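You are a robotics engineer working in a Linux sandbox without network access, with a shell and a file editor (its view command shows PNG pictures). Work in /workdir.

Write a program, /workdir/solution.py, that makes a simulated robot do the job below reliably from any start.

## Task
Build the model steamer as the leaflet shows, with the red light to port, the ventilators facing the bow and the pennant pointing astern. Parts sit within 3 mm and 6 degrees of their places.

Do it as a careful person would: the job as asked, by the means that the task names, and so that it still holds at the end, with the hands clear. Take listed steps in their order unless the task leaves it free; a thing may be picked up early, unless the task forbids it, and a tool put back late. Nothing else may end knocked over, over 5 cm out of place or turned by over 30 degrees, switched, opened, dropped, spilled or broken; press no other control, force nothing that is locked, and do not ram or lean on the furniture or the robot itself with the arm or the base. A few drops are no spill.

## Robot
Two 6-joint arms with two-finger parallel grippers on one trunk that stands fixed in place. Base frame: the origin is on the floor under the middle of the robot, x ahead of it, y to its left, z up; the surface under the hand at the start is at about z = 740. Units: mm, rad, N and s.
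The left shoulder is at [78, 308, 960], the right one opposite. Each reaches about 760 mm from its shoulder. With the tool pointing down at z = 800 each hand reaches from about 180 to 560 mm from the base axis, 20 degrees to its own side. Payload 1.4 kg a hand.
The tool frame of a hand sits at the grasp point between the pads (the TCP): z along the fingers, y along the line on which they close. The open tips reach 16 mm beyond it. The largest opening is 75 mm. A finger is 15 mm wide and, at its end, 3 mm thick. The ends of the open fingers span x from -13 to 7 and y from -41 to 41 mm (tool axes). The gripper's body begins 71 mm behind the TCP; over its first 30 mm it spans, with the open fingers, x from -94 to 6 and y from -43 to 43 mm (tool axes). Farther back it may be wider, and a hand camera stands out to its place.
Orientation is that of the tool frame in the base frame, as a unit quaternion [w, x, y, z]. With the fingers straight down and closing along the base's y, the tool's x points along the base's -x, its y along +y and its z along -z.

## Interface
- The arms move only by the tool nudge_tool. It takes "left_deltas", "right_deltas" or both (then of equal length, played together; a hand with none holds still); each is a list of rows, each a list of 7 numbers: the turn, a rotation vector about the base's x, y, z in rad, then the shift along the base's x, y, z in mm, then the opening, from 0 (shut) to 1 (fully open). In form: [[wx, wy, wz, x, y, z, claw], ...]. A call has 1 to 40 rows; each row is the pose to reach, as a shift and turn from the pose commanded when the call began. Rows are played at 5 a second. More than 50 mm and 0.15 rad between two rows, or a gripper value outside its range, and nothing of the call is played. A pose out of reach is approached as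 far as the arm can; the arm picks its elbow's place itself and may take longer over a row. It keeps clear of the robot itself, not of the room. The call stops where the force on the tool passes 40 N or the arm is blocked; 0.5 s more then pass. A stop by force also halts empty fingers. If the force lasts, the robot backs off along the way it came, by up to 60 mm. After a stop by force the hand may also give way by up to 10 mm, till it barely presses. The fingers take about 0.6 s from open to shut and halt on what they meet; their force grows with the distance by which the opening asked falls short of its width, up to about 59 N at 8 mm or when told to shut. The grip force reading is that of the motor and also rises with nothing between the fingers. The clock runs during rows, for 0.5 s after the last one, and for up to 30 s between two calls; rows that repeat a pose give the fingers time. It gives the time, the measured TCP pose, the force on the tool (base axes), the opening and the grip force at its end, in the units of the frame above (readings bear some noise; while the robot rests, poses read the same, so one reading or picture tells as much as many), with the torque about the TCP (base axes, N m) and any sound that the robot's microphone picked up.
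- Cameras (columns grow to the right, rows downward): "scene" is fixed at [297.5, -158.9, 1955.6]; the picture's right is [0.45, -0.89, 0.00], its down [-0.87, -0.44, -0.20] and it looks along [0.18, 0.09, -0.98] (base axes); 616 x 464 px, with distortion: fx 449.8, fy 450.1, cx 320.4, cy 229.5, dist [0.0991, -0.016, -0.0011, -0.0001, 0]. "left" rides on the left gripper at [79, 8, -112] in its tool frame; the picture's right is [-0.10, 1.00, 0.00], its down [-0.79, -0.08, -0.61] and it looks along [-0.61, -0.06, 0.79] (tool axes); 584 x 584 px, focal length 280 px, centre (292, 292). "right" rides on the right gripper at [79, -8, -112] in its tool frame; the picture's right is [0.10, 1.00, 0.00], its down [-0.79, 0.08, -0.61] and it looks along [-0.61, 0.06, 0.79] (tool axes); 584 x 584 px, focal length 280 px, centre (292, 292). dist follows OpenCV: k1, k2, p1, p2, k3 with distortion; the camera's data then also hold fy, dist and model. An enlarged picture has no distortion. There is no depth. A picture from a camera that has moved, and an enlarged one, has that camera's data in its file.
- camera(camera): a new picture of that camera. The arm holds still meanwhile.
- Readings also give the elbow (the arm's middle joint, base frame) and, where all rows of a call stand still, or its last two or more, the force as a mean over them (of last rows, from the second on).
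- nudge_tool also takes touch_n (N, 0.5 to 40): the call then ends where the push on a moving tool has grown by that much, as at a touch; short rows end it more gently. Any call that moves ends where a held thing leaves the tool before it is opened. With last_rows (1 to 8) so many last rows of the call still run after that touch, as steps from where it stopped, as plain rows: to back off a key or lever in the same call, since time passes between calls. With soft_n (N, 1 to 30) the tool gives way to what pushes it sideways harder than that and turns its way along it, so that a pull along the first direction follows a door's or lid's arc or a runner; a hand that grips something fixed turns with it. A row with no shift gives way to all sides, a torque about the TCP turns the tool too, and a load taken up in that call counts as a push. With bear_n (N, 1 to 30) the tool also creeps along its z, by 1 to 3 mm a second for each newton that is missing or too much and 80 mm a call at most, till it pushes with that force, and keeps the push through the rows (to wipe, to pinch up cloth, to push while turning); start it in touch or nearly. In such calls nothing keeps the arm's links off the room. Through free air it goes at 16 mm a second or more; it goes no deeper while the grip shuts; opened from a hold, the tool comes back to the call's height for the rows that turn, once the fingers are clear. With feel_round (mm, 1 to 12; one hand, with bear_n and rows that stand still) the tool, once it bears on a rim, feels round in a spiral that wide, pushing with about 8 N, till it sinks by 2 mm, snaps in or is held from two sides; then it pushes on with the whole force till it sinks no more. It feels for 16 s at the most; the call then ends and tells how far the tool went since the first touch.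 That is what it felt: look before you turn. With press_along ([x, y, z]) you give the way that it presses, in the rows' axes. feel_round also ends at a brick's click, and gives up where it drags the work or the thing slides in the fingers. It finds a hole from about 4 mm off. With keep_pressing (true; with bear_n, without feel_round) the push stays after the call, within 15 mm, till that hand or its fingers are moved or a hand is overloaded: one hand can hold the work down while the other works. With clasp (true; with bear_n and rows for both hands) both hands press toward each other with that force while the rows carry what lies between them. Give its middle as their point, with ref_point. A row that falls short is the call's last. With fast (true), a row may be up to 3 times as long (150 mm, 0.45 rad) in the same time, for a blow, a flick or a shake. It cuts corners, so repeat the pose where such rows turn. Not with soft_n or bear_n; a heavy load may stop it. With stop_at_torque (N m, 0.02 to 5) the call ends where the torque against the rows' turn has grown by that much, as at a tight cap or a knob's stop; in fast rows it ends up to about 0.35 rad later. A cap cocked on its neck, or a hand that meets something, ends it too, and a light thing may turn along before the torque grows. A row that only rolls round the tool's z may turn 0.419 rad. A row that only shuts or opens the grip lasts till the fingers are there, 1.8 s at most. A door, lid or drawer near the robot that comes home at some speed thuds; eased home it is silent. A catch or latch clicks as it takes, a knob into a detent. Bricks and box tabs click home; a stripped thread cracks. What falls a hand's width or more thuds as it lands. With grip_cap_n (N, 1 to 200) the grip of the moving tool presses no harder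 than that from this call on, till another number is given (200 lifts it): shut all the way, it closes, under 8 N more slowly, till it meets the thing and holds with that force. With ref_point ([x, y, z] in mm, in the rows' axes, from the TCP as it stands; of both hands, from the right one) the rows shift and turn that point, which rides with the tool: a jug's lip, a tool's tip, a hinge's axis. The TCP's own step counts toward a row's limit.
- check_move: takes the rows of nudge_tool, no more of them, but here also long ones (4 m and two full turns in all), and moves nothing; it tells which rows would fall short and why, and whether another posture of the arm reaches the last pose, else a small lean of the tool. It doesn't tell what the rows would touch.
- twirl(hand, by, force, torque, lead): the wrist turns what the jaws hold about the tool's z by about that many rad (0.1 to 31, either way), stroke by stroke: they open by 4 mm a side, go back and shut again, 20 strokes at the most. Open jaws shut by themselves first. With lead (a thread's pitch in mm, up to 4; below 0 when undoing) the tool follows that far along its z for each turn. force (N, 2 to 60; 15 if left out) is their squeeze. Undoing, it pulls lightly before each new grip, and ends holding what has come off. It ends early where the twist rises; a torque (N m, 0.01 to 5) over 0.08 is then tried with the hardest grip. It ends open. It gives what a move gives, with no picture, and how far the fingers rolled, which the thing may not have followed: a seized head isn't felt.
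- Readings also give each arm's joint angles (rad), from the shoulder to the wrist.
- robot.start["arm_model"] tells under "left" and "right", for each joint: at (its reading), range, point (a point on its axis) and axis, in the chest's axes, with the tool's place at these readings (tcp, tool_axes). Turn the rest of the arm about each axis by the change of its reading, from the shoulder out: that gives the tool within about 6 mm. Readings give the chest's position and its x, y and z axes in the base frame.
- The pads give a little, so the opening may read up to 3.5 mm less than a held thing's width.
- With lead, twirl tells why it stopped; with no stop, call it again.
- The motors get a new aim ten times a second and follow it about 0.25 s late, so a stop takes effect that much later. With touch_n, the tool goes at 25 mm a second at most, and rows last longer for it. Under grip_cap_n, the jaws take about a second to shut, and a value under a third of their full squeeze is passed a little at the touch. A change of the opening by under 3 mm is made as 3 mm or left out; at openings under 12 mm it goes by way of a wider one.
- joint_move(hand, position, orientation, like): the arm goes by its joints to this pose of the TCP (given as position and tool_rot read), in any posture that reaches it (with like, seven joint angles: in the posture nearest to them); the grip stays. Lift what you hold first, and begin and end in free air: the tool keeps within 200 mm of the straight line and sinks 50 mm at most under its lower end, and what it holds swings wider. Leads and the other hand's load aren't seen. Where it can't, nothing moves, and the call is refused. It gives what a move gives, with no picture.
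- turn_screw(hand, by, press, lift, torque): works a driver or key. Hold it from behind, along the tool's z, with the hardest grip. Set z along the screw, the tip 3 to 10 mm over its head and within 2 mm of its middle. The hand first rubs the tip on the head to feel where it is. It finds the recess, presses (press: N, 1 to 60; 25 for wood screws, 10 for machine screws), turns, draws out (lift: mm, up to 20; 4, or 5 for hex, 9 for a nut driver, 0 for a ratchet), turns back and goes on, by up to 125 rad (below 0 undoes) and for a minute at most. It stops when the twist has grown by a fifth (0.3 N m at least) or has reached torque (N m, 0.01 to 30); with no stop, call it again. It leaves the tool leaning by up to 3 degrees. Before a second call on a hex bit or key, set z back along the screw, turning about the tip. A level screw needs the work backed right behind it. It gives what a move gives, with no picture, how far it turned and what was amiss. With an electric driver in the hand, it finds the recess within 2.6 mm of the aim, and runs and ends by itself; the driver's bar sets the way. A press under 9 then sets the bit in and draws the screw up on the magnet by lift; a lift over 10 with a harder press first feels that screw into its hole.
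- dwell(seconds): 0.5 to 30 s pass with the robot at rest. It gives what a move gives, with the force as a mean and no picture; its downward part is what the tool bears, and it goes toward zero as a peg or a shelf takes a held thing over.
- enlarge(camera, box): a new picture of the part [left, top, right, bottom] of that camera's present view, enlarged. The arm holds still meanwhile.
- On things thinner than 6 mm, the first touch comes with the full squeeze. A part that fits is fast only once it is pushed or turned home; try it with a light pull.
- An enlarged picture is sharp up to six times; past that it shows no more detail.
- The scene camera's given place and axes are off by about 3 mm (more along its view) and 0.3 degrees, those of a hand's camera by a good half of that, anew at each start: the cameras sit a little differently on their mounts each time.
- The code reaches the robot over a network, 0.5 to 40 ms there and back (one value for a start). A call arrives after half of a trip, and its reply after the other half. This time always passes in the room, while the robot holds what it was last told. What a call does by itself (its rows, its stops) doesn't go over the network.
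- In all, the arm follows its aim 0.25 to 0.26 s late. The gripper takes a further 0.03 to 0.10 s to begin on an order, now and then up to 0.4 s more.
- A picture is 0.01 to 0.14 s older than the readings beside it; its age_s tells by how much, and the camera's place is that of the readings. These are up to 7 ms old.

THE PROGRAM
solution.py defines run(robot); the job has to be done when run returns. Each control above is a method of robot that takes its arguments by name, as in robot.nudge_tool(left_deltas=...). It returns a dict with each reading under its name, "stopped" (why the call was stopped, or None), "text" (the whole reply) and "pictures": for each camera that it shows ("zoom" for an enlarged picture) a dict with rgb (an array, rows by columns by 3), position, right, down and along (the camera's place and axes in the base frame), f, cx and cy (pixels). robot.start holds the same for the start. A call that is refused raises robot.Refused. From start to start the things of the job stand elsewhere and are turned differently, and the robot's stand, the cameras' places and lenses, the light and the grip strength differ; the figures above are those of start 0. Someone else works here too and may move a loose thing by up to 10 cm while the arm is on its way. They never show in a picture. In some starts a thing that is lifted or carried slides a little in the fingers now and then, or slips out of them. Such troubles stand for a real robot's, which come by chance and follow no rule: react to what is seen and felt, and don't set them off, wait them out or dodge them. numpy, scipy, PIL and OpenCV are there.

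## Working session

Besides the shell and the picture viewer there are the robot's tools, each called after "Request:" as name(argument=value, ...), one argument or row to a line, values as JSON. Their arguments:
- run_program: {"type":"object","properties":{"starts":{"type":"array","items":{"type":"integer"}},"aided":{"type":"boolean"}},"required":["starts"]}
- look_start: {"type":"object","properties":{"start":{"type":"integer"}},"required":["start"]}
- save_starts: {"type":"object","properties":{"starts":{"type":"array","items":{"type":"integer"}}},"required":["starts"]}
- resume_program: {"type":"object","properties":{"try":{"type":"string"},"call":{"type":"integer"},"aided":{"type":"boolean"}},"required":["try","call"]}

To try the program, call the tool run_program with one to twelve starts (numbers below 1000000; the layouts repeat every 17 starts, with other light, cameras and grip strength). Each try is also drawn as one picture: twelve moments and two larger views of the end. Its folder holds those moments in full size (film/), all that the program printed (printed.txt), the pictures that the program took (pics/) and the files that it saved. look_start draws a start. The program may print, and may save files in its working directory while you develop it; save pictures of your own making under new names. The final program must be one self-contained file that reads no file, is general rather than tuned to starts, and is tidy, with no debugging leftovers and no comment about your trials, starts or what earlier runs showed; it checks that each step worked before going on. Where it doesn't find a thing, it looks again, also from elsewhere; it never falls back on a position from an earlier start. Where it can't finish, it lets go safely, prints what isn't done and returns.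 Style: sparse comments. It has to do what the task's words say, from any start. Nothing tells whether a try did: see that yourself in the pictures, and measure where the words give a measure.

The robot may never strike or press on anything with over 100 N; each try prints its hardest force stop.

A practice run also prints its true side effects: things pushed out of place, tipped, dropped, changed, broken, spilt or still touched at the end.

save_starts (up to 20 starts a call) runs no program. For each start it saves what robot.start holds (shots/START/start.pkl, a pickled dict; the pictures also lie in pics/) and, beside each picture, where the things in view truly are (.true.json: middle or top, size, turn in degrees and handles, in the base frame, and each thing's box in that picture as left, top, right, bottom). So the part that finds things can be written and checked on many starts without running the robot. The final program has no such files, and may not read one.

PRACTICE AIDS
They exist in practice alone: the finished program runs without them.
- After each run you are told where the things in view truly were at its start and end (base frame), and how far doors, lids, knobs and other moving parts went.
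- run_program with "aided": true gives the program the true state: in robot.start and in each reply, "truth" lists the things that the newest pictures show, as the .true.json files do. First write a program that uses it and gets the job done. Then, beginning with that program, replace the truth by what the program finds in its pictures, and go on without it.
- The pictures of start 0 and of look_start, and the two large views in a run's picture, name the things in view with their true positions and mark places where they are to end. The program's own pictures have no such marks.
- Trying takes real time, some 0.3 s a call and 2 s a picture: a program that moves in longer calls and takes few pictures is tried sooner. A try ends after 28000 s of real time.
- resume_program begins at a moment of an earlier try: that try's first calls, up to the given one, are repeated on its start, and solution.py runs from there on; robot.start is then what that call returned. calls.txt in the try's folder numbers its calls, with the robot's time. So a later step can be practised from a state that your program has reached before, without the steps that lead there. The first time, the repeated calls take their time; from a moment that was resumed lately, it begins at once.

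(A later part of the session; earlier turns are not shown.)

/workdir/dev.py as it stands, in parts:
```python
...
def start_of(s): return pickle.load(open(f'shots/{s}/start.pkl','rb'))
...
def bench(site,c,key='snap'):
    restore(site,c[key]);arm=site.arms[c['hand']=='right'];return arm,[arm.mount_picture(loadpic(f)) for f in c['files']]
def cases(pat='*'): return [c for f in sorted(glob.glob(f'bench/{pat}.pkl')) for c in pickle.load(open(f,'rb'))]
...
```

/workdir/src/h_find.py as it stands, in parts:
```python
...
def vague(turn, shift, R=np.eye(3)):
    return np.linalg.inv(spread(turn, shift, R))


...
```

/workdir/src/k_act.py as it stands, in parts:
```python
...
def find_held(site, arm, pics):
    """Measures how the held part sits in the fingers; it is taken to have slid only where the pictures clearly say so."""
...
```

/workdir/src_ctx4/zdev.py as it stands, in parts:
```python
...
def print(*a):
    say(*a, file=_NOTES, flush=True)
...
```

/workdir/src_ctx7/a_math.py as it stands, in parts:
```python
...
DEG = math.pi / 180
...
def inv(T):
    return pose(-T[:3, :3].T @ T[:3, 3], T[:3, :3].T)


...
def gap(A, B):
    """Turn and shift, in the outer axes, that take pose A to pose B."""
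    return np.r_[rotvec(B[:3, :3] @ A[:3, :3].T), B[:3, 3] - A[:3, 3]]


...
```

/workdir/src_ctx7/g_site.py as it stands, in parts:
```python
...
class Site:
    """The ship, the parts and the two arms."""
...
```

```bash
cd /workdir; export OMP_NUM_THREADS=1 OPENBLAS_NUM_THREADS=1; cat > t67.py <<'E'
"lean picks and what became of them"
from dev import *
import dev;dev.note=lambda *a:0
site=Site(NS(start=start_of(0)));last=None
for c in cases('017*'):
    if c['what']!='held' or not c['ok']: continue
    key=(c['run'],c['pick']['at'])
    if key==last: continue
    last=key;p=c['pick']
    arm,pics=bench(site,c);G=inv(arm.first_grip)
    if abs(G[2,1])<.08 or arm.held is None: continue
    arm.grip,arm.grip_doubt=arm.first_grip,vague((1.5,2.5,1.5),(1.2,.5,1.2));ok=find_held(site,arm,pics);d=gap(arm.first_grip,arm.grip)
    print(c['run'][9:],c['n'],p['name'][:6],f"lean {math.asin(G[2,1])/DEG:.0f} cap {p['cap']} w {p['width']:.0f}/{p['expected']:.0f}",ok,(d[:3]/DEG).round(),d[3:].round())
E
python3 t67.py; (python3 t34.py 14 0 1 4 8 16 > /tmp/p1.txt &  python3 t34.py 14 7 10 12 9 > /tmp/p2.txt; wait; cat /tmp/p1.txt /tmp/p2.txt)
```

```text
0 70 saloon lean 12 cap 8 w 59/59 True [-5.  9.  4.] [8. 3. 2.]
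0 169 saloon lean 12 cap 16 w 58/58 True [-1. -0.  2.] [1. 1. 1.]
12 74 saloon lean -24 cap 200 w 61/63 True [ 1. -0.  0.] [-0.  0. -0.]
12 412 red li lean 16 cap 8 w 12/15 True [-14.   2.  12.] [-2.  3.  1.]
12 613 hatch  lean -6 cap 8 w 34/35 True [ 3. -1. -2.] [-1. -0. -0.]
12 638 hatch  lean 6 cap 16 w 34/35 True [-1. -0.  1.] [-1.  1. -1.]
16 53 saloon lean -6 cap 8 w 57/58 True [ 4. -1. -2.] [ 0. -2.  4.]
16 278 lifebo lean -16 cap 8 w 19/20 True [-0.  0.  0.] [-0. -0. -0.]
16 506 red li lean 8 cap 16 w 13/14 True [-4.  0.  3.] [-0.  1.  0.]
2 61 saloon lean -12 cap 16 w 59/59 True [0. 0. 1.] [-0.  0.  1.]
2 212 lifebo lean -24 cap 30 w 19/20 True [-0.  0.  0.] [ 0. -0. -0.]
2 237 lifebo lean 8 cap 30 w 19/20 True [-4. -0.  4.] [-1.  1. -1.]
2 337 red li lean 8 cap 30 w 13/14 True [-1. -0.  0.] [-0.  0.  1.]
2 545 hatch  lean 6 cap 16 w 46/47 True [-3. -0.  3.] [-2.  1. -2.]
2 568 hatch  lean -6 cap 30 w 46/47 True [ 0.  0. -0.] [ 0. -0. -0.]
2 593 hatch  lean 6 cap 30 w 46/47 True [-0. -0.  0.] [ 0.  0. -0.]
5 53 saloon lean -12 cap 8 w 59/59 True [  5. -11.   0.] [-6. -3.  4.]
5 80 saloon lean 6 cap 200 w 56/58 True [-0. -0. -0.] [-0. -0. -0.]
5 276 lifebo lean 24 cap 16 w 19/20 True [ 1. -0.  0.] [-0.  0. -0.]
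9 202 saloon lean -12 cap 8 w 60/59 True [ 4.  0. -4.] [ 2. -2.  3.]
9 434 lifebo lean -8 cap 16 w 64/65 True [ 1.  0. -0.] [ 1. -0.  0.]
9 468 lifebo lean -8 cap 16 w 19/20 True [-0.  1. -1.] [-1. -0. -0.]
START 0
 lifeboat       1s l w20 t52>52 ln24 e130/50 fr16/8 c18
 flagstaff      0s r w6 t24>24 ln0 e97/143 fr20/20 c18 ->[ 230. -240.    0.]t0 | l w6 t54>54 ln0 e60/83 fr13/3 c12
  moves 24 15s
START 1
 lifeboat       1s l w65 t49>49 ln-8 e130/64 fr15/2 c17
 ventilator     2s r w15 t24>24 ln0 e71/85 fr20/20 c17 ->[ 480. -105.  -10.]t0 | r w19 t54>54 ln0 e98/62 fr20/3 c12
 red light      0s r w14 t37>37 ln8 e100/53 fr12/3 c16
  moves 23 6s
START 4
 ventilator     1s r w19 t54>54 ln0 e114/54 fr12/3 c14
 red light      1s r w14 t43>43 ln8 e110/56 fr12/2 c18
 lamp           2s l w17 t6>91 ln88 e141/84 fr8/3 c15
  moves 22 7s
START 8
 saloon         0s l w60 t35>35 ln-18 e115/43 fr6/20 c26
 lifeboat       1s l w65 t54>54 ln-8 e81/63 fr8/2 c20
 ventilator    12s r w18 t48>48 ln0 e81/70 fr20/12 c25 ->[ 17. -38. 117.]t0 | r w19 t72>72 ln0 e92/59 fr12/4 c16
 red light      8s l w13 t36>33 ln-1 e53/108 fr3/11 c58 ->[-105. -255.    2.]t21 | r w13 t36>36 ln0 e73/54 fr13/12 c37 ->[110. -10.  91.]t0 | r w13 t66>66 ln0 e100/58 fr12/0 c24
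 binnacle       3s l w15 t48>22 ln-8 e43/103 fr10/14 c21 ->[-255. -195.    3.]t22 | r w15 t54>54 ln0 e47/70 fr13/20 c5
 hatch cover    0s r w34 t0>0 ln0 e93/76 fr12/20 c14 ->[ 195. -120.    0.]t0 | r w35 t42>42 ln6 e71/64 fr14/4 c10
 flagstaff      0s r w6 t18>18 ln0 e97/118 fr20/20 c17 ->[ 230. -240.    0.]t0 | l w6 t60>60 ln0 e83/90 fr20/4 c11
  moves 27 26s
START 16
 flagstaff      0s r w6 t0>0 ln0 e133/140 fr18/18 c14 ->[ 230. -240.    0.]t0 | l w6 t66>66 ln0 e58/74 fr20/20 c9
  moves 25 6s
START 7
 lifeboat       1s l w65 t49>49 ln-8 e67/47 fr15/3 c20
 red light      6s r w21 t36>36 ln0 e58/112 fr7/7 c41 ->[ 444. -182.   -4.]t90 | r w13 t48>42 ln-1 e110/52 fr7/2 c23
 flagstaff      0s r w6 t24>24 ln0 e97/143 fr20/20 c18 ->[ 230. -240.    0.]t0 | l w6 t54>54 ln0 e60/83 fr13/3 c12
  moves 24 19s
START 10
 lifeboat       2s r w66 t12>89 ln-0 e66/96 fr2/20 c25
 red light      0s r w15 t44>44 ln16 e85/63 fr12/3 c18
  moves 21 7s
START 12
 saloon         0s l w60 t35>35 ln-18 e115/43 fr6/20 c26
 lifeboat       1s l w65 t54>54 ln-8 e139/64 fr15/2 c19
 ventilator     6s r w19 t60>60 ln0 e103/53 fr15/0 c25
 red light      3s r w13 t54>54 ln0 e111/84 fr12/12 c36 ->[110. -10.  91.]t0 | r w13 t66>66 ln0 e100/58 fr12/0 c24
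 flagstaff      0s r w6 t18>18 ln0 e97/118 fr20/20 c17 ->[ 230. -240.    0.]t0 | l w6 t60>60 ln0 e83/90 fr20/4 c11
  moves 25 15s
START 9
 ventilator     2s r w15 t24>24 ln0 e64/86 fr20/12 c18 ->[450. -60. -10.]t0 | r w19 t60>60 ln0 e130/66 fr15/3 c13
 red light      0s r w14 t43>43 ln8 e80/56 fr12/2 c18
 binnacle       4s l w15 t36>36 ln0 e42/92 fr10/10 c27 ->[ -54. -161.    7.]t90 | l w15 t8>84 ln0 e90/81 fr5/19 c11
  moves 23 9s
```

```bash
cd /workdir && wc -l src/*.py && cat src/a_math.py src/e_arm.py
```

```text
    94 src/a_math.py
   110 src/b_shape.py
   215 src/c_kit.py
   209 src/d_see.py
   275 src/e_arm.py
   176 src/f_hand.py
   129 src/g_site.py
   124 src/h_find.py
   194 src/i_search.py
   262 src/j_plan.py
   282 src/k_act.py
   165 src/l_job.py
    64 src/zdev.py
  2299 total
"""Builds the model steamer: finds the parts by fitting their shapes to pictures, then sets them by sight."""
import itertools
import math

import cv2
import numpy as np
from scipy.spatial import ConvexHull
from scipy.spatial.transform import Rotation

# ---------------------------------------------------------------- poses

DEG = math.pi / 180
UP = np.array([0.0, 0.0, 1.0])
norm = np.linalg.norm


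def rx(a):
    c, s = math.cos(a), math.sin(a)
    return np.array([[1, 0, 0], [0, c, -s], [0, s, c]])


def ry(a):
    c, s = math.cos(a), math.sin(a)
    return np.array([[c, 0, s], [0, 1, 0], [-s, 0, c]])


def rz(a):
    c, s = math.cos(a), math.sin(a)
    return np.array([[c, -s, 0], [s, c, 0], [0, 0, 1]])


def rotmat(w):
    return cv2.Rodrigues(np.array(w, float))[0]


def rotvec(R):
    return Rotation.from_matrix(R).as_rotvec()


def pose(p=(0, 0, 0), R=None):
    T = np.eye(4)
    T[:3, 3] = p
    if R is not None:
        T[:3, :3] = R
    return T


def inv(T):
    return pose(-T[:3, :3].T @ T[:3, 3], T[:3, :3].T)


def apply(T, P):
    return np.asarray(P, float) @ T[:3, :3].T + T[:3, 3]


def shifted(T, d):
    return pose(T[:3, 3] + d, T[:3, :3])


def twist(x, pivot):
    """The motion that turns by x[:3] about the pivot and shifts by x[3:]."""
    R = rotmat(x[:3])
    return pose(pivot - R @ pivot + x[3:], R)


def gap(A, B):
    """Turn and shift, in the outer axes, that take pose A to pose B."""
    return np.r_[rotvec(B[:3, :3] @ A[:3, :3].T), B[:3, 3] - A[:3, 3]]


def motion(move, pivot):
    """The inverse of twist."""
    return gap(pose(pivot), move @ pose(pivot))


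def unit(v):
    return v / max(norm(v), 1e-9)


def wrap(a):
    return (a + math.pi) % (2 * math.pi) - math.pi


def thinned(points, cell):
    return points[np.unique(np.floor(points / cell), axis=0, return_index=True)[1]]


def yaw_of(T):
    return math.atan2(T[1, 0], T[0, 0])


def tilt_of(T):
    return math.acos(max(-1.0, min(1.0, T[2, 2])))


# ---------------------------------------------------------------- the arms

LOWEST = np.array([-140, -80, 27, -86, -86, -116]) * DEG
HIGHEST = np.array([140, 112, 154, 86, 86, 116]) * DEG
FRICTION = np.array([0.22, 0.85, 0.45, 0.42, 0.44, 0.33]) * DEG
SCATTER = np.array([0.13, 0.2, 0.25, 0.17, 0.13, 0.1]) * DEG
BACKLASH = 0.125 * DEG
STIFFNESS = np.array([80, 80, 80, 10, 10, 10]) * 1000.0
WRIST_TO_TCP = np.array([44.0, 0.0, 166.35])
FOREARM, CRANK = math.hypot(60, 245), math.atan2(60, 245)
OPEN = 75.0


def chain(q):
    """The tool's pose, and a point and the axis of each joint, seen from the arm's foot."""
    A = rz(q[0])
    shoulder = 20 * A[:, 0]
    elbow = shoulder + A @ ry(q[1]) @ (0, 0, 264)
    wrist = elbow + A @ ry(q[1] + q[2]) @ (-60, 0, 245)
    link = A @ ry(q[1] + q[2] + q[3])
    knuckle = wrist + 74 * link[:, 2]
    R = link @ rx(q[4]) @ rz(q[5])
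    return (pose(knuckle + R @ WRIST_TO_TCP, R), np.array([np.zeros(3), shoulder, elbow, wrist, knuckle, knuckle]),
            np.array([UP, A[:, 1], A[:, 1], A[:, 1], link[:, 0], R[:, 2]]))


def unchain(T):
    """Joint angles for an array of tool poses; nan where the arm is too short."""
    R = T[..., :3, :3]
    w = T[..., :3, 3] - R @ WRIST_TO_TCP
    swing = np.arctan2(w[..., 1], w[..., 0])
    c, s = np.cos(swing)[..., None], np.sin(swing)[..., None]
    out, across = c * R[..., 0, :] + s * R[..., 1, :], c * R[..., 1, :] - s * R[..., 0, :]
    pitch = np.arctan2(out[..., 2], R[..., 2, 2]) % (2 * math.pi)
    x, z = np.hypot(w[..., 0], w[..., 1]) - 20 - 74 * np.sin(pitch), w[..., 2] - 74 * np.cos(pitch)
    with np.errstate(invalid='ignore'):
        bend = np.arccos((x * x + z * z - 264 ** 2 - FOREARM ** 2) / (2 * 264 * FOREARM))
    lift = np.arctan2(x, z) - np.arctan2(FOREARM * np.sin(bend), 264 + FOREARM * np.cos(bend))
    return np.stack([swing, lift, bend + CRANK, pitch - lift - bend - CRANK,
                     -np.arcsin(np.clip(across[..., 2], -1, 1)), np.arctan2(across[..., 0], across[..., 1])], -1)


def leeway(q):
    """Degrees to the nearest joint limit."""
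    return np.nan_to_num(np.minimum(q - LOWEST, HIGHEST - q).min(-1) / DEG, nan=-99.0)


def weight_torques(q):
    upper, fore, hand = np.sin(q[..., 1]), np.sin(q[..., 1] + q[..., 2] - CRANK), np.sin(q[..., 1:4].sum(-1))
    return np.stack([8.2 * upper + 4.7 * fore + 1.5 * hand, 4.7 * fore + 1.5 * hand, 1.5 * hand], -1)


def tool(p, yaw=0.0, tilt=0.0):
    return pose(p, rz(yaw) @ ry(math.pi - tilt))


class Trouble(Exception):
    """A step went wrong; the job looks again and goes on from what it sees."""


class Arm:
    """One arm. It learns from its pictures how far the real hand is from where the motors say."""

    FOOT, JOINTS, SAG, MOUNT, PLAY, SLACK = (slice(a, b) for a, b in ((0, 6), (6, 12), (12, 15), (15, 21), (21, 27), (27, 30)))
    DOUBT = np.r_[[0.6 * DEG] * 3, 10, 10, 8, np.array([1, 1, 1.2, 3.5, 3, 3.5]) * DEG, np.array([0.03, 0.07, 0.25]) * DEG,
                  [0.2 * DEG] * 3, [1.7] * 3, np.array([0.13, 0.06, 0.06, 0.1, 0.13, 0.1]) * DEG, [0.35] * 3]

    def __init__(self, robot, hand, gripper):
        self.robot, self.hand, self.gripper, self.side = robot, hand, gripper, 1.0 if hand == 'left' else -1.0
        self.foot = pose((60, 300 * self.side, 960))
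        self.error, self.cov = np.zeros(30), np.diag(self.DOUBT ** 2)
        self.error[self.SAG] = np.array([0.05, 0.1, 0.65]) * DEG
        self.q, self.lost = None, 0.0
        self.read(robot.start)
        first = robot.start['pictures'][hand]
        self.mount = inv(self.foot @ chain(self.q)[0]) @ camera_pose(first)
        self.f, self.size = first['f'], len(first['rgb'])
        self.aim, self.claw, self.squeeze, self.fingers_found = self.q.copy(), 1.0, 200, False
        self.held, self.grip, self.first_grip, self.grip_doubt, self.in_step = None, None, None, None, False

    def read(self, reply):
        j, s = reply[self.hand + '_joint angles'], -self.side
        q = np.array([s * j[0], j[1], j[3], j[4], s * (j[5] - math.pi / 2), s * j[6]])
        w, *xyz = reply[self.hand + '_tool_rot']
        told = pose(reply[self.hand + '_position'], Rotation.from_quat([*xyz, w]).as_matrix())
        self.width = float(reply[self.hand + '_grip_width'])
        T, points, axes = chain(q)
        J, W = np.c_[axes, np.cross(axes, T[:3, 3] - points)].T, spread(0.05, 0.08)
        q = q + np.linalg.solve(J.T @ W @ J + np.eye(6) / (0.04 * DEG) ** 2, J.T @ W @ gap(self.foot @ T, told))
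        if self.q is not None:
            moved = np.abs(q - self.q)
            self.lost = np.clip(self.lost - 0.9 * (q[0] - self.q[0]), -BACKLASH, BACKLASH)
            keep = np.ones(30)
            keep[self.PLAY] = np.exp(-moved / (1.0 * DEG) - moved.max() / (30 * DEG))
            keep[self.SLACK] = math.exp(-moved.max() / (10 * DEG))
            self.error *= keep
            self.cov = self.cov * np.outer(keep, keep) + np.diag(self.DOUBT ** 2 * (1 - keep ** 2))
        self.q = q

    def bent(self, q):
        out = self.error[self.JOINTS] + self.error[self.PLAY] + 0 * q
        out[..., 0] += self.lost
        out[..., 1:4] += weight_torques(q) * self.error[self.SAG]
        return out

    def base(self):
        e = self.error
        return pose(self.foot[:3, 3] + e[3:6] + e[self.SLACK], rotmat(e[:3]))

    def pose(self, q=None):
        q = self.q if q is None else q
        return self.base() @ chain(q + self.bent(q))[0]

    def eye(self):
        e = self.error[self.MOUNT]
        return twist(e, self.mount[:3, 3]) @ self.mount

    def solve(self, T):
        q = unchain(inv(self.base()) @ T)
        return q - self.bent(q - self.error[self.JOINTS])

    def jacobian(self, point, q=None):
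        q = self.q if q is None else q
        base = self.base()
        _, points, axes = chain(q + self.bent(q))
        axes = axes @ base[:3, :3].T
        return np.c_[axes, np.cross(axes, point - apply(base, points))].T

    def limb(self, q):
        """For each row of joint angles, points along the underside of the wrist and the forearm."""
        q = q + self.bent(q)
        upper, fore, link = (np.stack([np.sin(a), np.cos(a)], -1) for a in (q[:, 1], q[:, 1:3].sum(1) - CRANK, q[:, 1:4].sum(1)))
        wrist = 264 * upper + FOREARM * fore + (20, 0)
        line = np.stack([wrist + 74 * link, wrist + 37 * link, *[wrist - k * fore for k in (0, 35, 70, 110)]], 1)
        c, s = np.cos(q[:, :1]), np.sin(q[:, :1])
        return apply(self.base(), np.concatenate([np.stack([c * line[..., 0] - s * y, s * line[..., 0] + c * y, line[..., 1] - 42], -1)
                                                  for y in (-22, 22)], 1))

    def sensitivity(self, point, with_arm=True):
        """How each unknown error turns the camera about a point and shifts it there."""
        T, J = self.pose(), self.jacobian(point)
        R, lens = T[:3, :3], apply(T, self.mount[:3, 3])
        H = np.zeros((6, 30))
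        H[:3, 15:18], H[3:, 15:18], H[3:, 18:21] = R, np.cross(R.T, point - lens).T, R
        if with_arm:
            H[:3, :3], H[3:, :3] = np.eye(3), np.cross(np.eye(3), point - self.foot[:3, 3]).T
            H[3:, 3:6] = H[3:, self.SLACK] = np.eye(3)
            H[:, self.JOINTS] = H[:, self.PLAY] = J
            H[:, self.SAG] = J[:, 1:4] * weight_torques(self.q)
        return H

    def learn(self, camera, pivot, info, with_arm=True):
        """Takes in where the camera was found, from evidence of that weight about the pivot."""
        H = self.sensitivity(pivot, with_arm)
        S, gain = H @ self.cov @ H.T, self.cov @ H.T
        before = self.pose()
        for _ in range(3):
            now = (self.pose() if with_arm else before) @ self.eye()
            self.error += gain @ np.linalg.solve(S, motion(camera @ inv(now), pivot))
        self.cov -= gain @ np.linalg.solve(info @ S + np.eye(6), info) @ gain.T
        self.cov = (self.cov + self.cov.T) / 2

    def camera(self):
        return self.pose() @ self.eye()

    def doubt(self, pivot, with_arm=True):
        H = self.sensitivity(pivot, with_arm)
        return H @ self.cov @ H.T

    def play(self, path, opening=None, **options):
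        """Commands a row of joint angles after another."""
        if opening is not None:
            self.claw = min(1.0, max(0.0, opening / OPEN))
        for first in range(0, len(path), 40):
            some, origin = path[first:first + 40], chain(self.aim)[0]
            rows = [[*gap(origin, chain(q)[0]).tolist(), self.claw] for q in some]
            reply = self.robot.nudge_tool(**{self.hand + '_deltas': rows}, **options)
            self.read(reply)
            self.aim = np.array(some[-1])
            if reply['stopped'] or np.abs(self.q - self.aim).max() > 10 * DEG:
                self.aim, self.in_step = self.q.copy(), False
                raise Trouble(f"the arm stopped short: {reply['stopped']}")
            if self.held and self.width < 2.5:
                raise Trouble('the part has left the fingers')

    def jump(self, q):
        """Goes to joint angles by an absolute order, which also tells what the arm is aiming at."""
        T = self.foot @ chain(q)[0]
        x, y, z, w = Rotation.from_matrix(T[:3, :3]).as_quat().tolist()
        s = -self.side
        like = [float(a) for a in (s * q[0], q[1], 0, q[2], q[3], s * q[4] + math.pi / 2, s * q[5])]
        self.read(self.robot.joint_move(hand=self.hand, position=T[:3, 3].tolist(), orientation=[w, x, y, z], like=like))
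        self.aim, self.in_step = np.array(q), True

    def rows(self, via, step):
        """Splits a path in joint space into rows of about step mm."""
        path, last = [], via[0]
        for q in via[1:]:
            move = gap(chain(last)[0], chain(q)[0])
            n = int(max(norm(move[3:]) / step, norm(move[:3]) / (0.003 * step), np.abs(q - last).max() / (0.003 * step))) + 1
            path += [last + (q - last) * (i + 1) / n for i in range(n)]
            last = q
        return path

    def leaning(self, via, step):
        """Rows through joint angles that lean into each joint's friction on the way."""
        path = np.array([self.q, *self.rows([self.q, *via], step)])
        lean = FRICTION * np.clip(np.diff(path, axis=0) / (0.04 * DEG), -1, 1)
        return [self.q + lean[0], *(path[1:] + lean)]

    def follow(self, via, step=35.0, opening=None):
        ahead = self.leaning(via, step)
        self.play(self.rows([self.aim, *ahead, ahead[-1], via[-1]], 47.0), opening)

    def glide(self, T, step=8.0):
        """Moves the tool along a straight line, as far as it reaches."""
        start = self.pose()
        move = gap(start, T)
        n = int(norm(move[3:]) / 10) + 1
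        via = self.solve(np.array([twist(move * (i + 1) / n, start[:3, 3]) @ start for i in range(n)]))
        via = list(itertools.takewhile(lambda q: leeway(q) > min(-4, leeway(self.q) - 1), via))
        if via:
            self.follow(via, step)

    def lowered(self, depth):
        """The joint angles that lower the tool by the shoulder alone; friction holds the other joints where they are."""
        return self.q - np.eye(6)[1] * depth / self.jacobian(self.pose()[:3, 3])[5, 1]

    def press(self, q, point, force, stir):
        """Moves to joint angles, presses down there at a point while stirring sideways (both in N), and eases off."""
        ahead = self.leaning([q], 2.5)
        give = self.jacobian(point, q)[3:].T / STIFFNESS[:, None]
        loads = [-UP * force * k for k in (0, 0.4, 0.8)] + [rz(k * math.pi / 3) @ (stir, 0, -force) for k in range(7 if stir else 1)]
        self.play(self.rows([self.aim, *ahead, *[ahead[-1] + give @ load for load in loads], ahead[-1] + give @ loads[2], q], 47.0))

    def trim(self, offset, T, weight, tries):
        """Brings the frame at offset from the tool to the pose T, by as few joints as will do, until the weighted error is below one."""
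        for _ in range(tries):
            now = self.pose() @ offset
            miss, J = weight @ gap(now, T), weight @ self.jacobian(now[:3, 3])
            if norm(miss) < 1:
                return
            options = []
            for count in range(1, 7):
                for joints in map(list, itertools.combinations(range(6), count)):
                    A, dq = J[:, joints], np.zeros(6)
                    dq[joints] = np.linalg.solve(A.T @ A + np.eye(count) / (2 * DEG) ** 2, A.T @ miss)
                    scatter = norm(A, axis=0) * np.hypot(SCATTER[joints], 0.15 * dq[joints])
                    blocked = leeway(self.q + dq) < min(0, leeway(self.q))
                    options.append((norm(miss - J @ dq) ** 2 + norm(scatter) ** 2 + 1e3 * blocked, dq))
            dq = min(options, key=lambda option: option[0])[1]
            dq *= min(1, 3 * DEG / np.abs(dq).max())
            dq[0] += (self.lost + math.copysign(BACKLASH, dq[0])) * bool(dq[0])
            self.follow([self.q + dq], 8.0)

    def picture(self, data):
        return self.mount_picture(Picture(data))

    def mount_picture(self, pic):
        pic.T, pic.hand = self.camera(), self.gripper.bodies(inv(self.eye()), self.width, 1.2)
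        return pic

    def shoot(self):
        return self.picture(self.robot.camera(camera=self.hand)['pictures'][self.hand])

    def enlarge(self, centre, half):
        half = min(max(half, self.size / 12), self.size / 2)
        centre = np.clip(centre, half, self.size - half)
        box = [int(round(v)) for v in (*(centre - half), *(centre + half))]
        return self.picture(self.robot.enlarge(camera=self.hand, box=box)['pictures']['zoom'])

    def zoom(self, point, radius):
        x, y, depth = apply(inv(self.camera()), point)
        return self.enlarge(self.size / 2 + self.f * np.array([x, y]) / depth, self.f * radius / depth)
```

```bash
cd /workdir && cat src/f_hand.py src/g_site.py
```

```text
# ---------------------------------------------------------------- the hand, free space and grasps


class Hand:
    """The gripper's shape in tool axes."""

    def __init__(self):
        rings = [[(x, y, z) for x in (front, back) for y in (0, thick)] for z, front, back, thick in
                 ((16, 6.2, -5.3, 2.8), (1.6, 7.2, -18, 4.7), (-13.4, 8.2, -27.3, 6.7), (-40, 11, -44, 14.4))]
        blade = [np.array(a + b) for a, b in zip(rings, rings[1:])]
        root = [(x, y, z) for x, z, thick in ((11, -57, 19.5), (-60, -57, 19.5), (-60, -31, 13)) for y in (0, thick)]
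        solids = [*blade[:2], np.array(rings[2] + root), box(-92, -58, 0, 24, -60, -41)]
        self.fingers, self.blades = ([Shape([(s * (1, side, 1), 'dark') for s in some], step) for side in (1, -1)]
                                     for some, step in ((solids, 1.2), (blade, 0.5)))
        for shape in self.blades:
            shape.length[(np.abs(shape.along[:, 2]) < 0.05) & (shape.edge[:, 2] < 15)] = 0
        palm = [(box(-94, 6, -43, 43, -101, -57), 'dark'), (rod(31, -200, -101, -44, 0, 12), 'dark')]
        self.palm = Shape(palm, 2.5)
        self.body = Shape([*palm, (box(70, 102, -24, 24, -138, -106), 'dark'), (box(-14, 72, -12, 12, -132, -116), 'dark')], 2.5)
        finger = np.vstack([self.fingers[0].points, self.fingers[0].edge, self.fingers[0].skin])
        low = finger[:, 2] > -8
        self.tip = thinned(finger[low], 3.0)
        self.finger = np.vstack([self.tip, thinned(finger[~low], 8.0)])
        self.rest = thinned(np.vstack([self.body.points, self.body.edge, self.body.skin]), 14.0)

    def points(self, width):
        finger = self.finger + (0, width / 2, 0)
        return np.vstack([finger, finger * (1, -1, 1), self.rest])

    def corners(self, width):
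        finger = self.fingers[0].points + (0, width / 2, 0)
        return np.vstack([finger, finger * (1, -1, 1), self.body.points])

    def from_trunk(self, Ts):
        """How far the hand, at each pose, stays ahead of the space that the robot keeps free around itself."""
        return (Ts[:, 0, :3] @ self.body.points.T).min(1) + Ts[:, 0, 3] - 150 + np.maximum(np.abs(Ts[:, 1, 3]) - 420, 0)

    def bodies(self, T, width, margin=0.0):
        fingers = [(f, T @ pose((0, s * width / 2, 0)), margin) for f, s in zip(self.fingers, (1, -1))]
        return [*fingers, (self.palm, T, margin)]

    @staticmethod
    def pad_depth(x, z):
        """How far inside the outline of a finger a point lies."""
        return np.minimum(np.minimum(7.2 - x - 0.07 * z, 16 - z),
                          np.minimum(0.75 * (x + 5.3) - 0.66 * (z - 16), 0.85 * (x + 18) - 0.53 * (z - 1.6)))


class Room:
    """The heights of all that stands on the table, also swollen by several margins."""

    CELL, CORNER, SIZE = 1.5, np.array([60.0, -800.0]), (720, 1066)
    SWELL = (0, 1, 2, 3, 5, 8, 13)

    def __init__(self, bodies, seated=None):
        """Whatever a seated (shape, pose) slides over is left out."""
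        heights = np.full(self.SIZE, MAT_TOP - MAT_THICK, np.float32)
        for shape, T in bodies:
            for points, planes in zip(shape.solids, shape.planes):
                self.add(heights, apply(T, points), planes @ inv(T))
        if seated:
            shape, T = seated
            covered = np.zeros(self.SIZE, np.float32)
            self.add(covered, apply(T, shape.solids[0]), shape.planes[0] @ inv(T))
            heights[covered > 0] = np.minimum(heights[covered > 0], T[2, 3])
        self.heights, self.levels = heights, []
        for more in np.diff((0, *self.SWELL)):
            y, x = np.mgrid[-more:more + 1, -more:more + 1]
            heights = cv2.dilate(heights, (np.hypot(x, y) < more + 0.5).astype(np.uint8))
            self.levels.append(heights.ravel())

    def add(self, heights, points, planes):
        low = np.clip((points[:, :2].min(0) - self.CORNER) / self.CELL - 1, 0, self.SIZE).astype(int)
        high = np.clip((points[:, :2].max(0) - self.CORNER) / self.CELL + 2, 0, self.SIZE).astype(int)
        x, y = (self.CORNER[k] + self.CELL * np.arange(low[k], high[k]) for k in (0, 1))
        top, bottom = np.full((len(x), len(y)), points[:, 2].max()), -np.inf
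        for a, b, c, d in planes:
            z = (0.4 * math.hypot(a, b) - d - a * x[:, None] - b * y) / (c if abs(c) > 1e-4 else 1e-4)
            top, bottom = (np.minimum(top, z), bottom) if c > -1e-4 else (top, np.maximum(bottom, z))
        patch = heights[low[0]:high[0], low[1]:high[1]]
        patch[:] = np.maximum(patch, np.where(top >= bottom, top, 0))

    def cells(self, P):
        i = np.clip((P[..., 0] - self.CORNER[0]) / self.CELL + 0.5, 0, self.SIZE[0] - 1).astype(np.int32)
        j = np.clip((P[..., 1] - self.CORNER[1]) / self.CELL + 0.5, 0, self.SIZE[1] - 1).astype(np.int32)
        return i * self.SIZE[1] + j

    def hit(self, eye, ray, above):
        """Where a ray first comes within a height of what stands below it."""
        P = eye + np.outer(np.arange(40, 900, 1.5), unit(ray))
        below = P[:, 2] < self.heights.ravel()[self.cells(P)] + above
        return P[below.argmax() if below.any() else -1]

    def above(self, P):
        """For each set of points, their least height above whatever stands near them."""
        return (P[..., 2] - self.levels[-1][self.cells(P)]).min(-1)

    def clearance(self, Ts, points, steep=1.0):
        """The free margin around points carried at each pose, up to 19.5 mm; room beneath counts steep times."""
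        out = np.empty(len(Ts))
        points = points.astype(np.float32)
        for first in range(0, len(Ts), 200):
            T = Ts[first:first + 200].astype(np.float32)
            P = points @ T[:, :3, :3].transpose(0, 2, 1) + T[:, None, :3, 3]
            cells = self.cells(P)
            out[first:first + 200] = np.max([np.minimum(max(n * self.CELL, 0.5), steep * (P[..., 2] - level[cells]).min(1))
                                             for n, level in zip(self.SWELL, self.levels)], 0)
        return out


class Grasps:
    """Ways to pinch a part: the tool's poses in the part's axes, the widths, and a cost for flimsiness."""

    def __init__(self, found):
        self.T, self.width, self.cost = (np.array(column) for column in zip(*found))

    def only(self, chosen):
        return Grasps(zip(self.T[chosen], self.width[chosen], self.cost[chosen]))


def judge_pinch(P, mass_centre, hand, most_skew):
    """The middle, the width and the cost of pinching points P, given in tool axes; None if that is unsound."""
    depth = hand.pad_depth(P[:, 0], P[:, 2])
    inner, near = P[depth > 0.3], P[depth > -2.2]
    if len(inner) < 10:
        return None
    low, high = inner[:, 1].min(), inner[:, 1].max()
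    middle, width = (low + high) / 2, high - low
    beyond = max(low - near[:, 1].min(), near[:, 1].max() - high)
    if beyond > 1.8 or width < 4:
        return None
    one, other = inner[inner[:, 1] < low + 0.5][:, ::2], inner[inner[:, 1] > high - 0.5][:, ::2]
    skew = norm(np.maximum(np.maximum(one.min(0) - other.max(0), other.min(0) - one.max(0)), 0)) / width
    behind = P[P[:, 2] < -36][::3] - (0, middle, 0)
    if skew > most_skew or len(behind) and hand.body.distance(behind, 6.0).min() < 6:
        return None
    patch = norm(one.std(0)) + norm(other.std(0))
    contact = (one.mean(0) + other.mean(0)) / 2
    overhang, margin = norm(contact - mass_centre[::2]), hand.pad_depth(*contact)
    return middle, width, (6 * skew + (3 + overhang / 8) / (1 + patch) + 4 * max(0, 1 - margin / 4.5) + beyond
                           + max(0, width - 60) / 6)


def pinches(kind, hand, turns, anchors, most_skew, up):
    """For each turn of the hand (with its cost): the soundest pinch, and sound ones that keep the hand far off."""
    pad_spots = np.array([(0.5, 0, 12), (-4, 0, 10), (0, 0, 8), (-9, 0, 4), (-1.5, 0, 3), (-4, 0, -2), (2.8, 0, 12), (3, 0, 6)])
    surface = thinned(np.vstack([kind.shape.edge, kind.shape.skin]), max(0.8, kind.shape.radius / 45))
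    found = []
    for R, extra in turns:
        turned, sound = surface @ R, []
        for anchor in anchors @ R:
            close = turned[(norm((turned - anchor)[:, ::2], axis=1) < 45) | (turned[:, 2] < anchor[2] - 30)]
            for origin in anchor - pad_spots:
                grasp = judge_pinch(close - origin, kind.mass_centre @ R - origin, hand, most_skew)
                if grasp and grasp[1] < kind.widest:
                    sound.append((pose(R @ (origin + (0, grasp[0], 0)), R), grasp[1], grasp[2] + extra))
        likings = [(0, 0, 0), 0.15 * up, 0.8 * up, 3 * up, -0.3 * R[:, 2], -0.5 * up * np.sign(R[:, 2] @ up)] if sound else []
        found += [sound[i] for i in {np.argmin([cost - T[:3, 3] @ liking for T, _, cost in sound]) for liking in likings}]
    return found


def find_grasps(kind, hand):
    """Pinches across the part's sides."""
    pitches = [*range(-168, -100, 12), *range(-96, 97, 6), *range(108, 181, 12)]
    turns = [(rz(turn * DEG) @ rx(lean * DEG) @ ry(math.pi - pitch * DEG), abs(lean) / 4 + (lean / 14) ** 2)
             for turn, lean, pitch in itertools.product(kind.pinch_turns, kind.leans, pitches) if not lean or -40 < pitch < 80]
    return pinches(kind, hand, turns, kind.pinch_at, 0.3, UP)


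def rough_grasps(kind, hand, T):
    """Level pinches from all sides of a part that has fallen over; it may turn as the fingers shut."""
    turns = [(T[:3, :3].T @ tool((0, 0, 0), yaw * DEG, pitch * DEG)[:3, :3], 4.0)
             for yaw in range(0, 360, 10) for pitch in range(-24, 55, 12)]
    return pinches(kind, hand, turns, np.array([kind.mass_centre, kind.shape.centre + 1.2 * T[2, :3]]), 0.75, T[2, :3])


# ---------------------------------------------------------------- what stands on the table, and moving among it


class Part:
    def __init__(self, name, kind, T):
        self.name, self.kind, self.shape, self.T = name, kind, kind.shape, T
        self.step, self.refused = None, False

    def middle(self):
        return apply(self.T, self.shape.centre)


class Site:
    """The ship, the parts and the two arms."""

    def __init__(self, robot):
        self.robot, self.hand, self.kinds, self.odds = robot, Hand(), make_kinds(), colour_odds()
        self.slipway, self.belly, self.easel = Shape(slipway(), 1.2), Shape(belly(), 8), Shape(easel(), 20)
        self.unknown = Shape([(box(-600, 600, -300, 300, 0, 85), 'dark'), (box(200, 380, -270, -210, 0, 160), 'dark')], 50)
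        self.ship_parts = Shape(trim(), 8)
        self.arms = [Arm(robot, hand, self.hand) for hand in ('left', 'right')]
        self.ship, self.parts, self.surveyed = None, [], False
        self.scene, self.surveys, self.mislaid, self.pinches = None, 0, [], {}
        self.failed, self.stopovers = {name: [] for name in self.kinds}, dict.fromkeys(self.kinds, 0)
        watch(self)  #D

    def other(self, arm):
        return self.arms[1 - self.arms.index(arm)]

    def grasps(self, part):
        """The ways to pinch a part; those like ones that have failed cost more."""
        if part.name not in self.pinches:
            self.pinches[part.name] = find_grasps(part.kind, self.hand)
        rough = rough_grasps(part.kind, self.hand, part.T) if part.T[2, 2] < 0.98 and part in self.lying() else []
        grasps = Grasps(self.pinches[part.name] + rough)
        for T in self.failed[part.name]:
            unlike = norm(grasps.T[:, None, :3, :3] - part.kind.same[:, :3, :3] @ T[:3, :3], axis=(2, 3)).min(1)
            grasps.cost += 4 * np.exp(-(unlike / 0.3) ** 2)
        return grasps

    def carrier(self, step):
        """The shape and the pose of what a step's part sits on."""
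        name = LEAFLET[step][1]
        if name is None:
            return self.slipway, self.ship
        return next(((p.shape, p.T) for p in self.parts if p.name == name and p.step is not None), None)

    def seat(self, step):
        _, _, offset, turn, _ = LEAFLET[step]
        return self.carrier(step)[1] @ pose(offset, rz(turn * DEG))

    def fixtures(self):
        return [(self.slipway, self.ship), *[(p.shape, p.T) for p in self.parts if p.step is not None]]

    def lying(self, but=None):
        held = [arm.held for arm in self.arms]
        return [p for p in self.parts if p is not but and p not in held]

    def room(self, but=None, surveyed=False, step=None):
        if self.ship is None:
            return Room([])
        fast = [self.slipway, self.easel] + [self.unknown] * (not (self.surveyed or surveyed))
        return Room([*[(shape, self.ship) for shape in fast], *[(p.shape, p.T) for p in self.lying(but)]],
                    None if step is None else (but.shape, self.seat(step)))

    def blockers(self, arm, but=(), fixtures=True):
        """All that may hide something from a camera."""
        bodies = [(p.shape, p.T, 0.5) for p in self.lying() if p not in but and (fixtures or p.step is None)]
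        bodies += [(self.belly, self.ship, 0.0)] + [(self.slipway, self.ship, -0.3)] * fixtures
        if arm and arm.held and arm.held not in but:
            bodies.append((arm.held.shape, arm.pose() @ arm.grip, 1.0))
        return bodies

    def carried(self, arm, width):
        points = self.hand.points(width)
        if arm.held:
            points = np.vstack([points, apply(arm.grip, thinned(arm.held.shape.edge, 6.0))])
        return points

    def travel(self, arm, goal, room, opening=None):
        """Moves an arm to joint angles by the shortest of several ways that keeps clear of everything."""
        if np.isnan(goal).any():
            raise Trouble('out of reach')
        if not arm.in_step or np.abs(arm.q - arm.aim).max() > 2.5 * DEG:
            arm.jump(np.clip(arm.q, LOWEST, HIGHEST))
        points = self.carried(arm, arm.width if opening is None else max(opening, arm.width))
        start, best = arm.q, None
        raises = np.array([(0, 0), (7, 0), (14, 0), (24, 0), (36, 0), (24, 20), (40, 25), (55, 25)]) * DEG
        ups = [np.array([0, -back, fold, 0, 0, 0]) for back, fold in raises]
        ways = [[start, *np.clip([start + a, goal + b], LOWEST, HIGHEST), goal] for a in ups for b in ups]
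        ends = room.clearance(np.array([arm.pose(start), arm.pose(goal)]), points)
        for way in sorted(ways, key=lambda way: norm(np.diff(way, axis=0), axis=1).sum()):
            qs = np.array([start, *arm.rows(way, 12.0)])
            Ts = np.array([arm.pose(q) for q in qs])
            gone = np.r_[0, np.cumsum(norm(np.diff(Ts[:, :3, 3], axis=0), axis=1))]
            wanted = np.minimum(19, np.minimum(ends[0] - 1.6 + 0.2 * gone, ends[1] - 1.6 + 0.2 * (gone[-1] - gone)))
            ahead, under = self.hand.from_trunk(Ts), room.above(arm.limb(qs))
            lack = max((wanted - room.clearance(Ts, points)).max(),
                       *[(min(0, a[0], a[-1]) - a.min()) / 4 for a in (ahead, under)])
            if best is None or lack < best[0] - 0.5:
                best = lack, way
            if lack <= 0:
                break
        if best[0] > 10:
            raise Trouble('no free way')
        note('  travel lack', round(best[0], 1)) if best[0] > 2 else 0  #D
        arm.follow(best[1][1:], opening=opening)

    def park(self, arm, room=None):
        q = unchain(inv(arm.foot) @ tool((180, 560 * arm.side, 1040), 62 * DEG * arm.side, 15 * DEG))
        if np.abs(arm.q - q).max() > 5 * DEG:
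            self.travel(arm, q, room or self.room())

    def viewpoint(self, arm, target, distance, room, tilt=15, turn=0):
        """Joint angles that show the target from about that far, with the tool tilted and turned about so."""
        radial = math.atan2(*(target - arm.foot[:3, 3])[1::-1])
        sight = unit(np.array([-0.2, 0, 1]))
        options = np.array(list(itertools.product((0.7, 0.85, 1, 1.2, 1.4), range(-30, 61, 10), range(-80, 81, 20))))
        Ts = np.array([tool(target, radial + b * DEG, a * DEG) @ pose(-arm.mount[:3, 3] - sight * distance * k)
                       for k, a, b in options])
        qs = arm.solve(Ts)
        cost = 6 * np.abs(options[:, 0] - 1) + np.abs(options[:, 1] - tilt) / 15 + np.abs(options[:, 2] - turn) / 30
        good = np.flatnonzero((leeway(qs) > 3) & (np.hypot(*(Ts[:, :2, 3] - arm.foot[:2, 3]).T) > 150) & (Ts[:, 0, 3] > 190))
        good = good[room.clearance(Ts[good], self.carried(arm, OPEN)) > 19]
        if not len(good):
            raise Trouble('no place to look from')
        return qs[good[cost[good].argmin()]]
```

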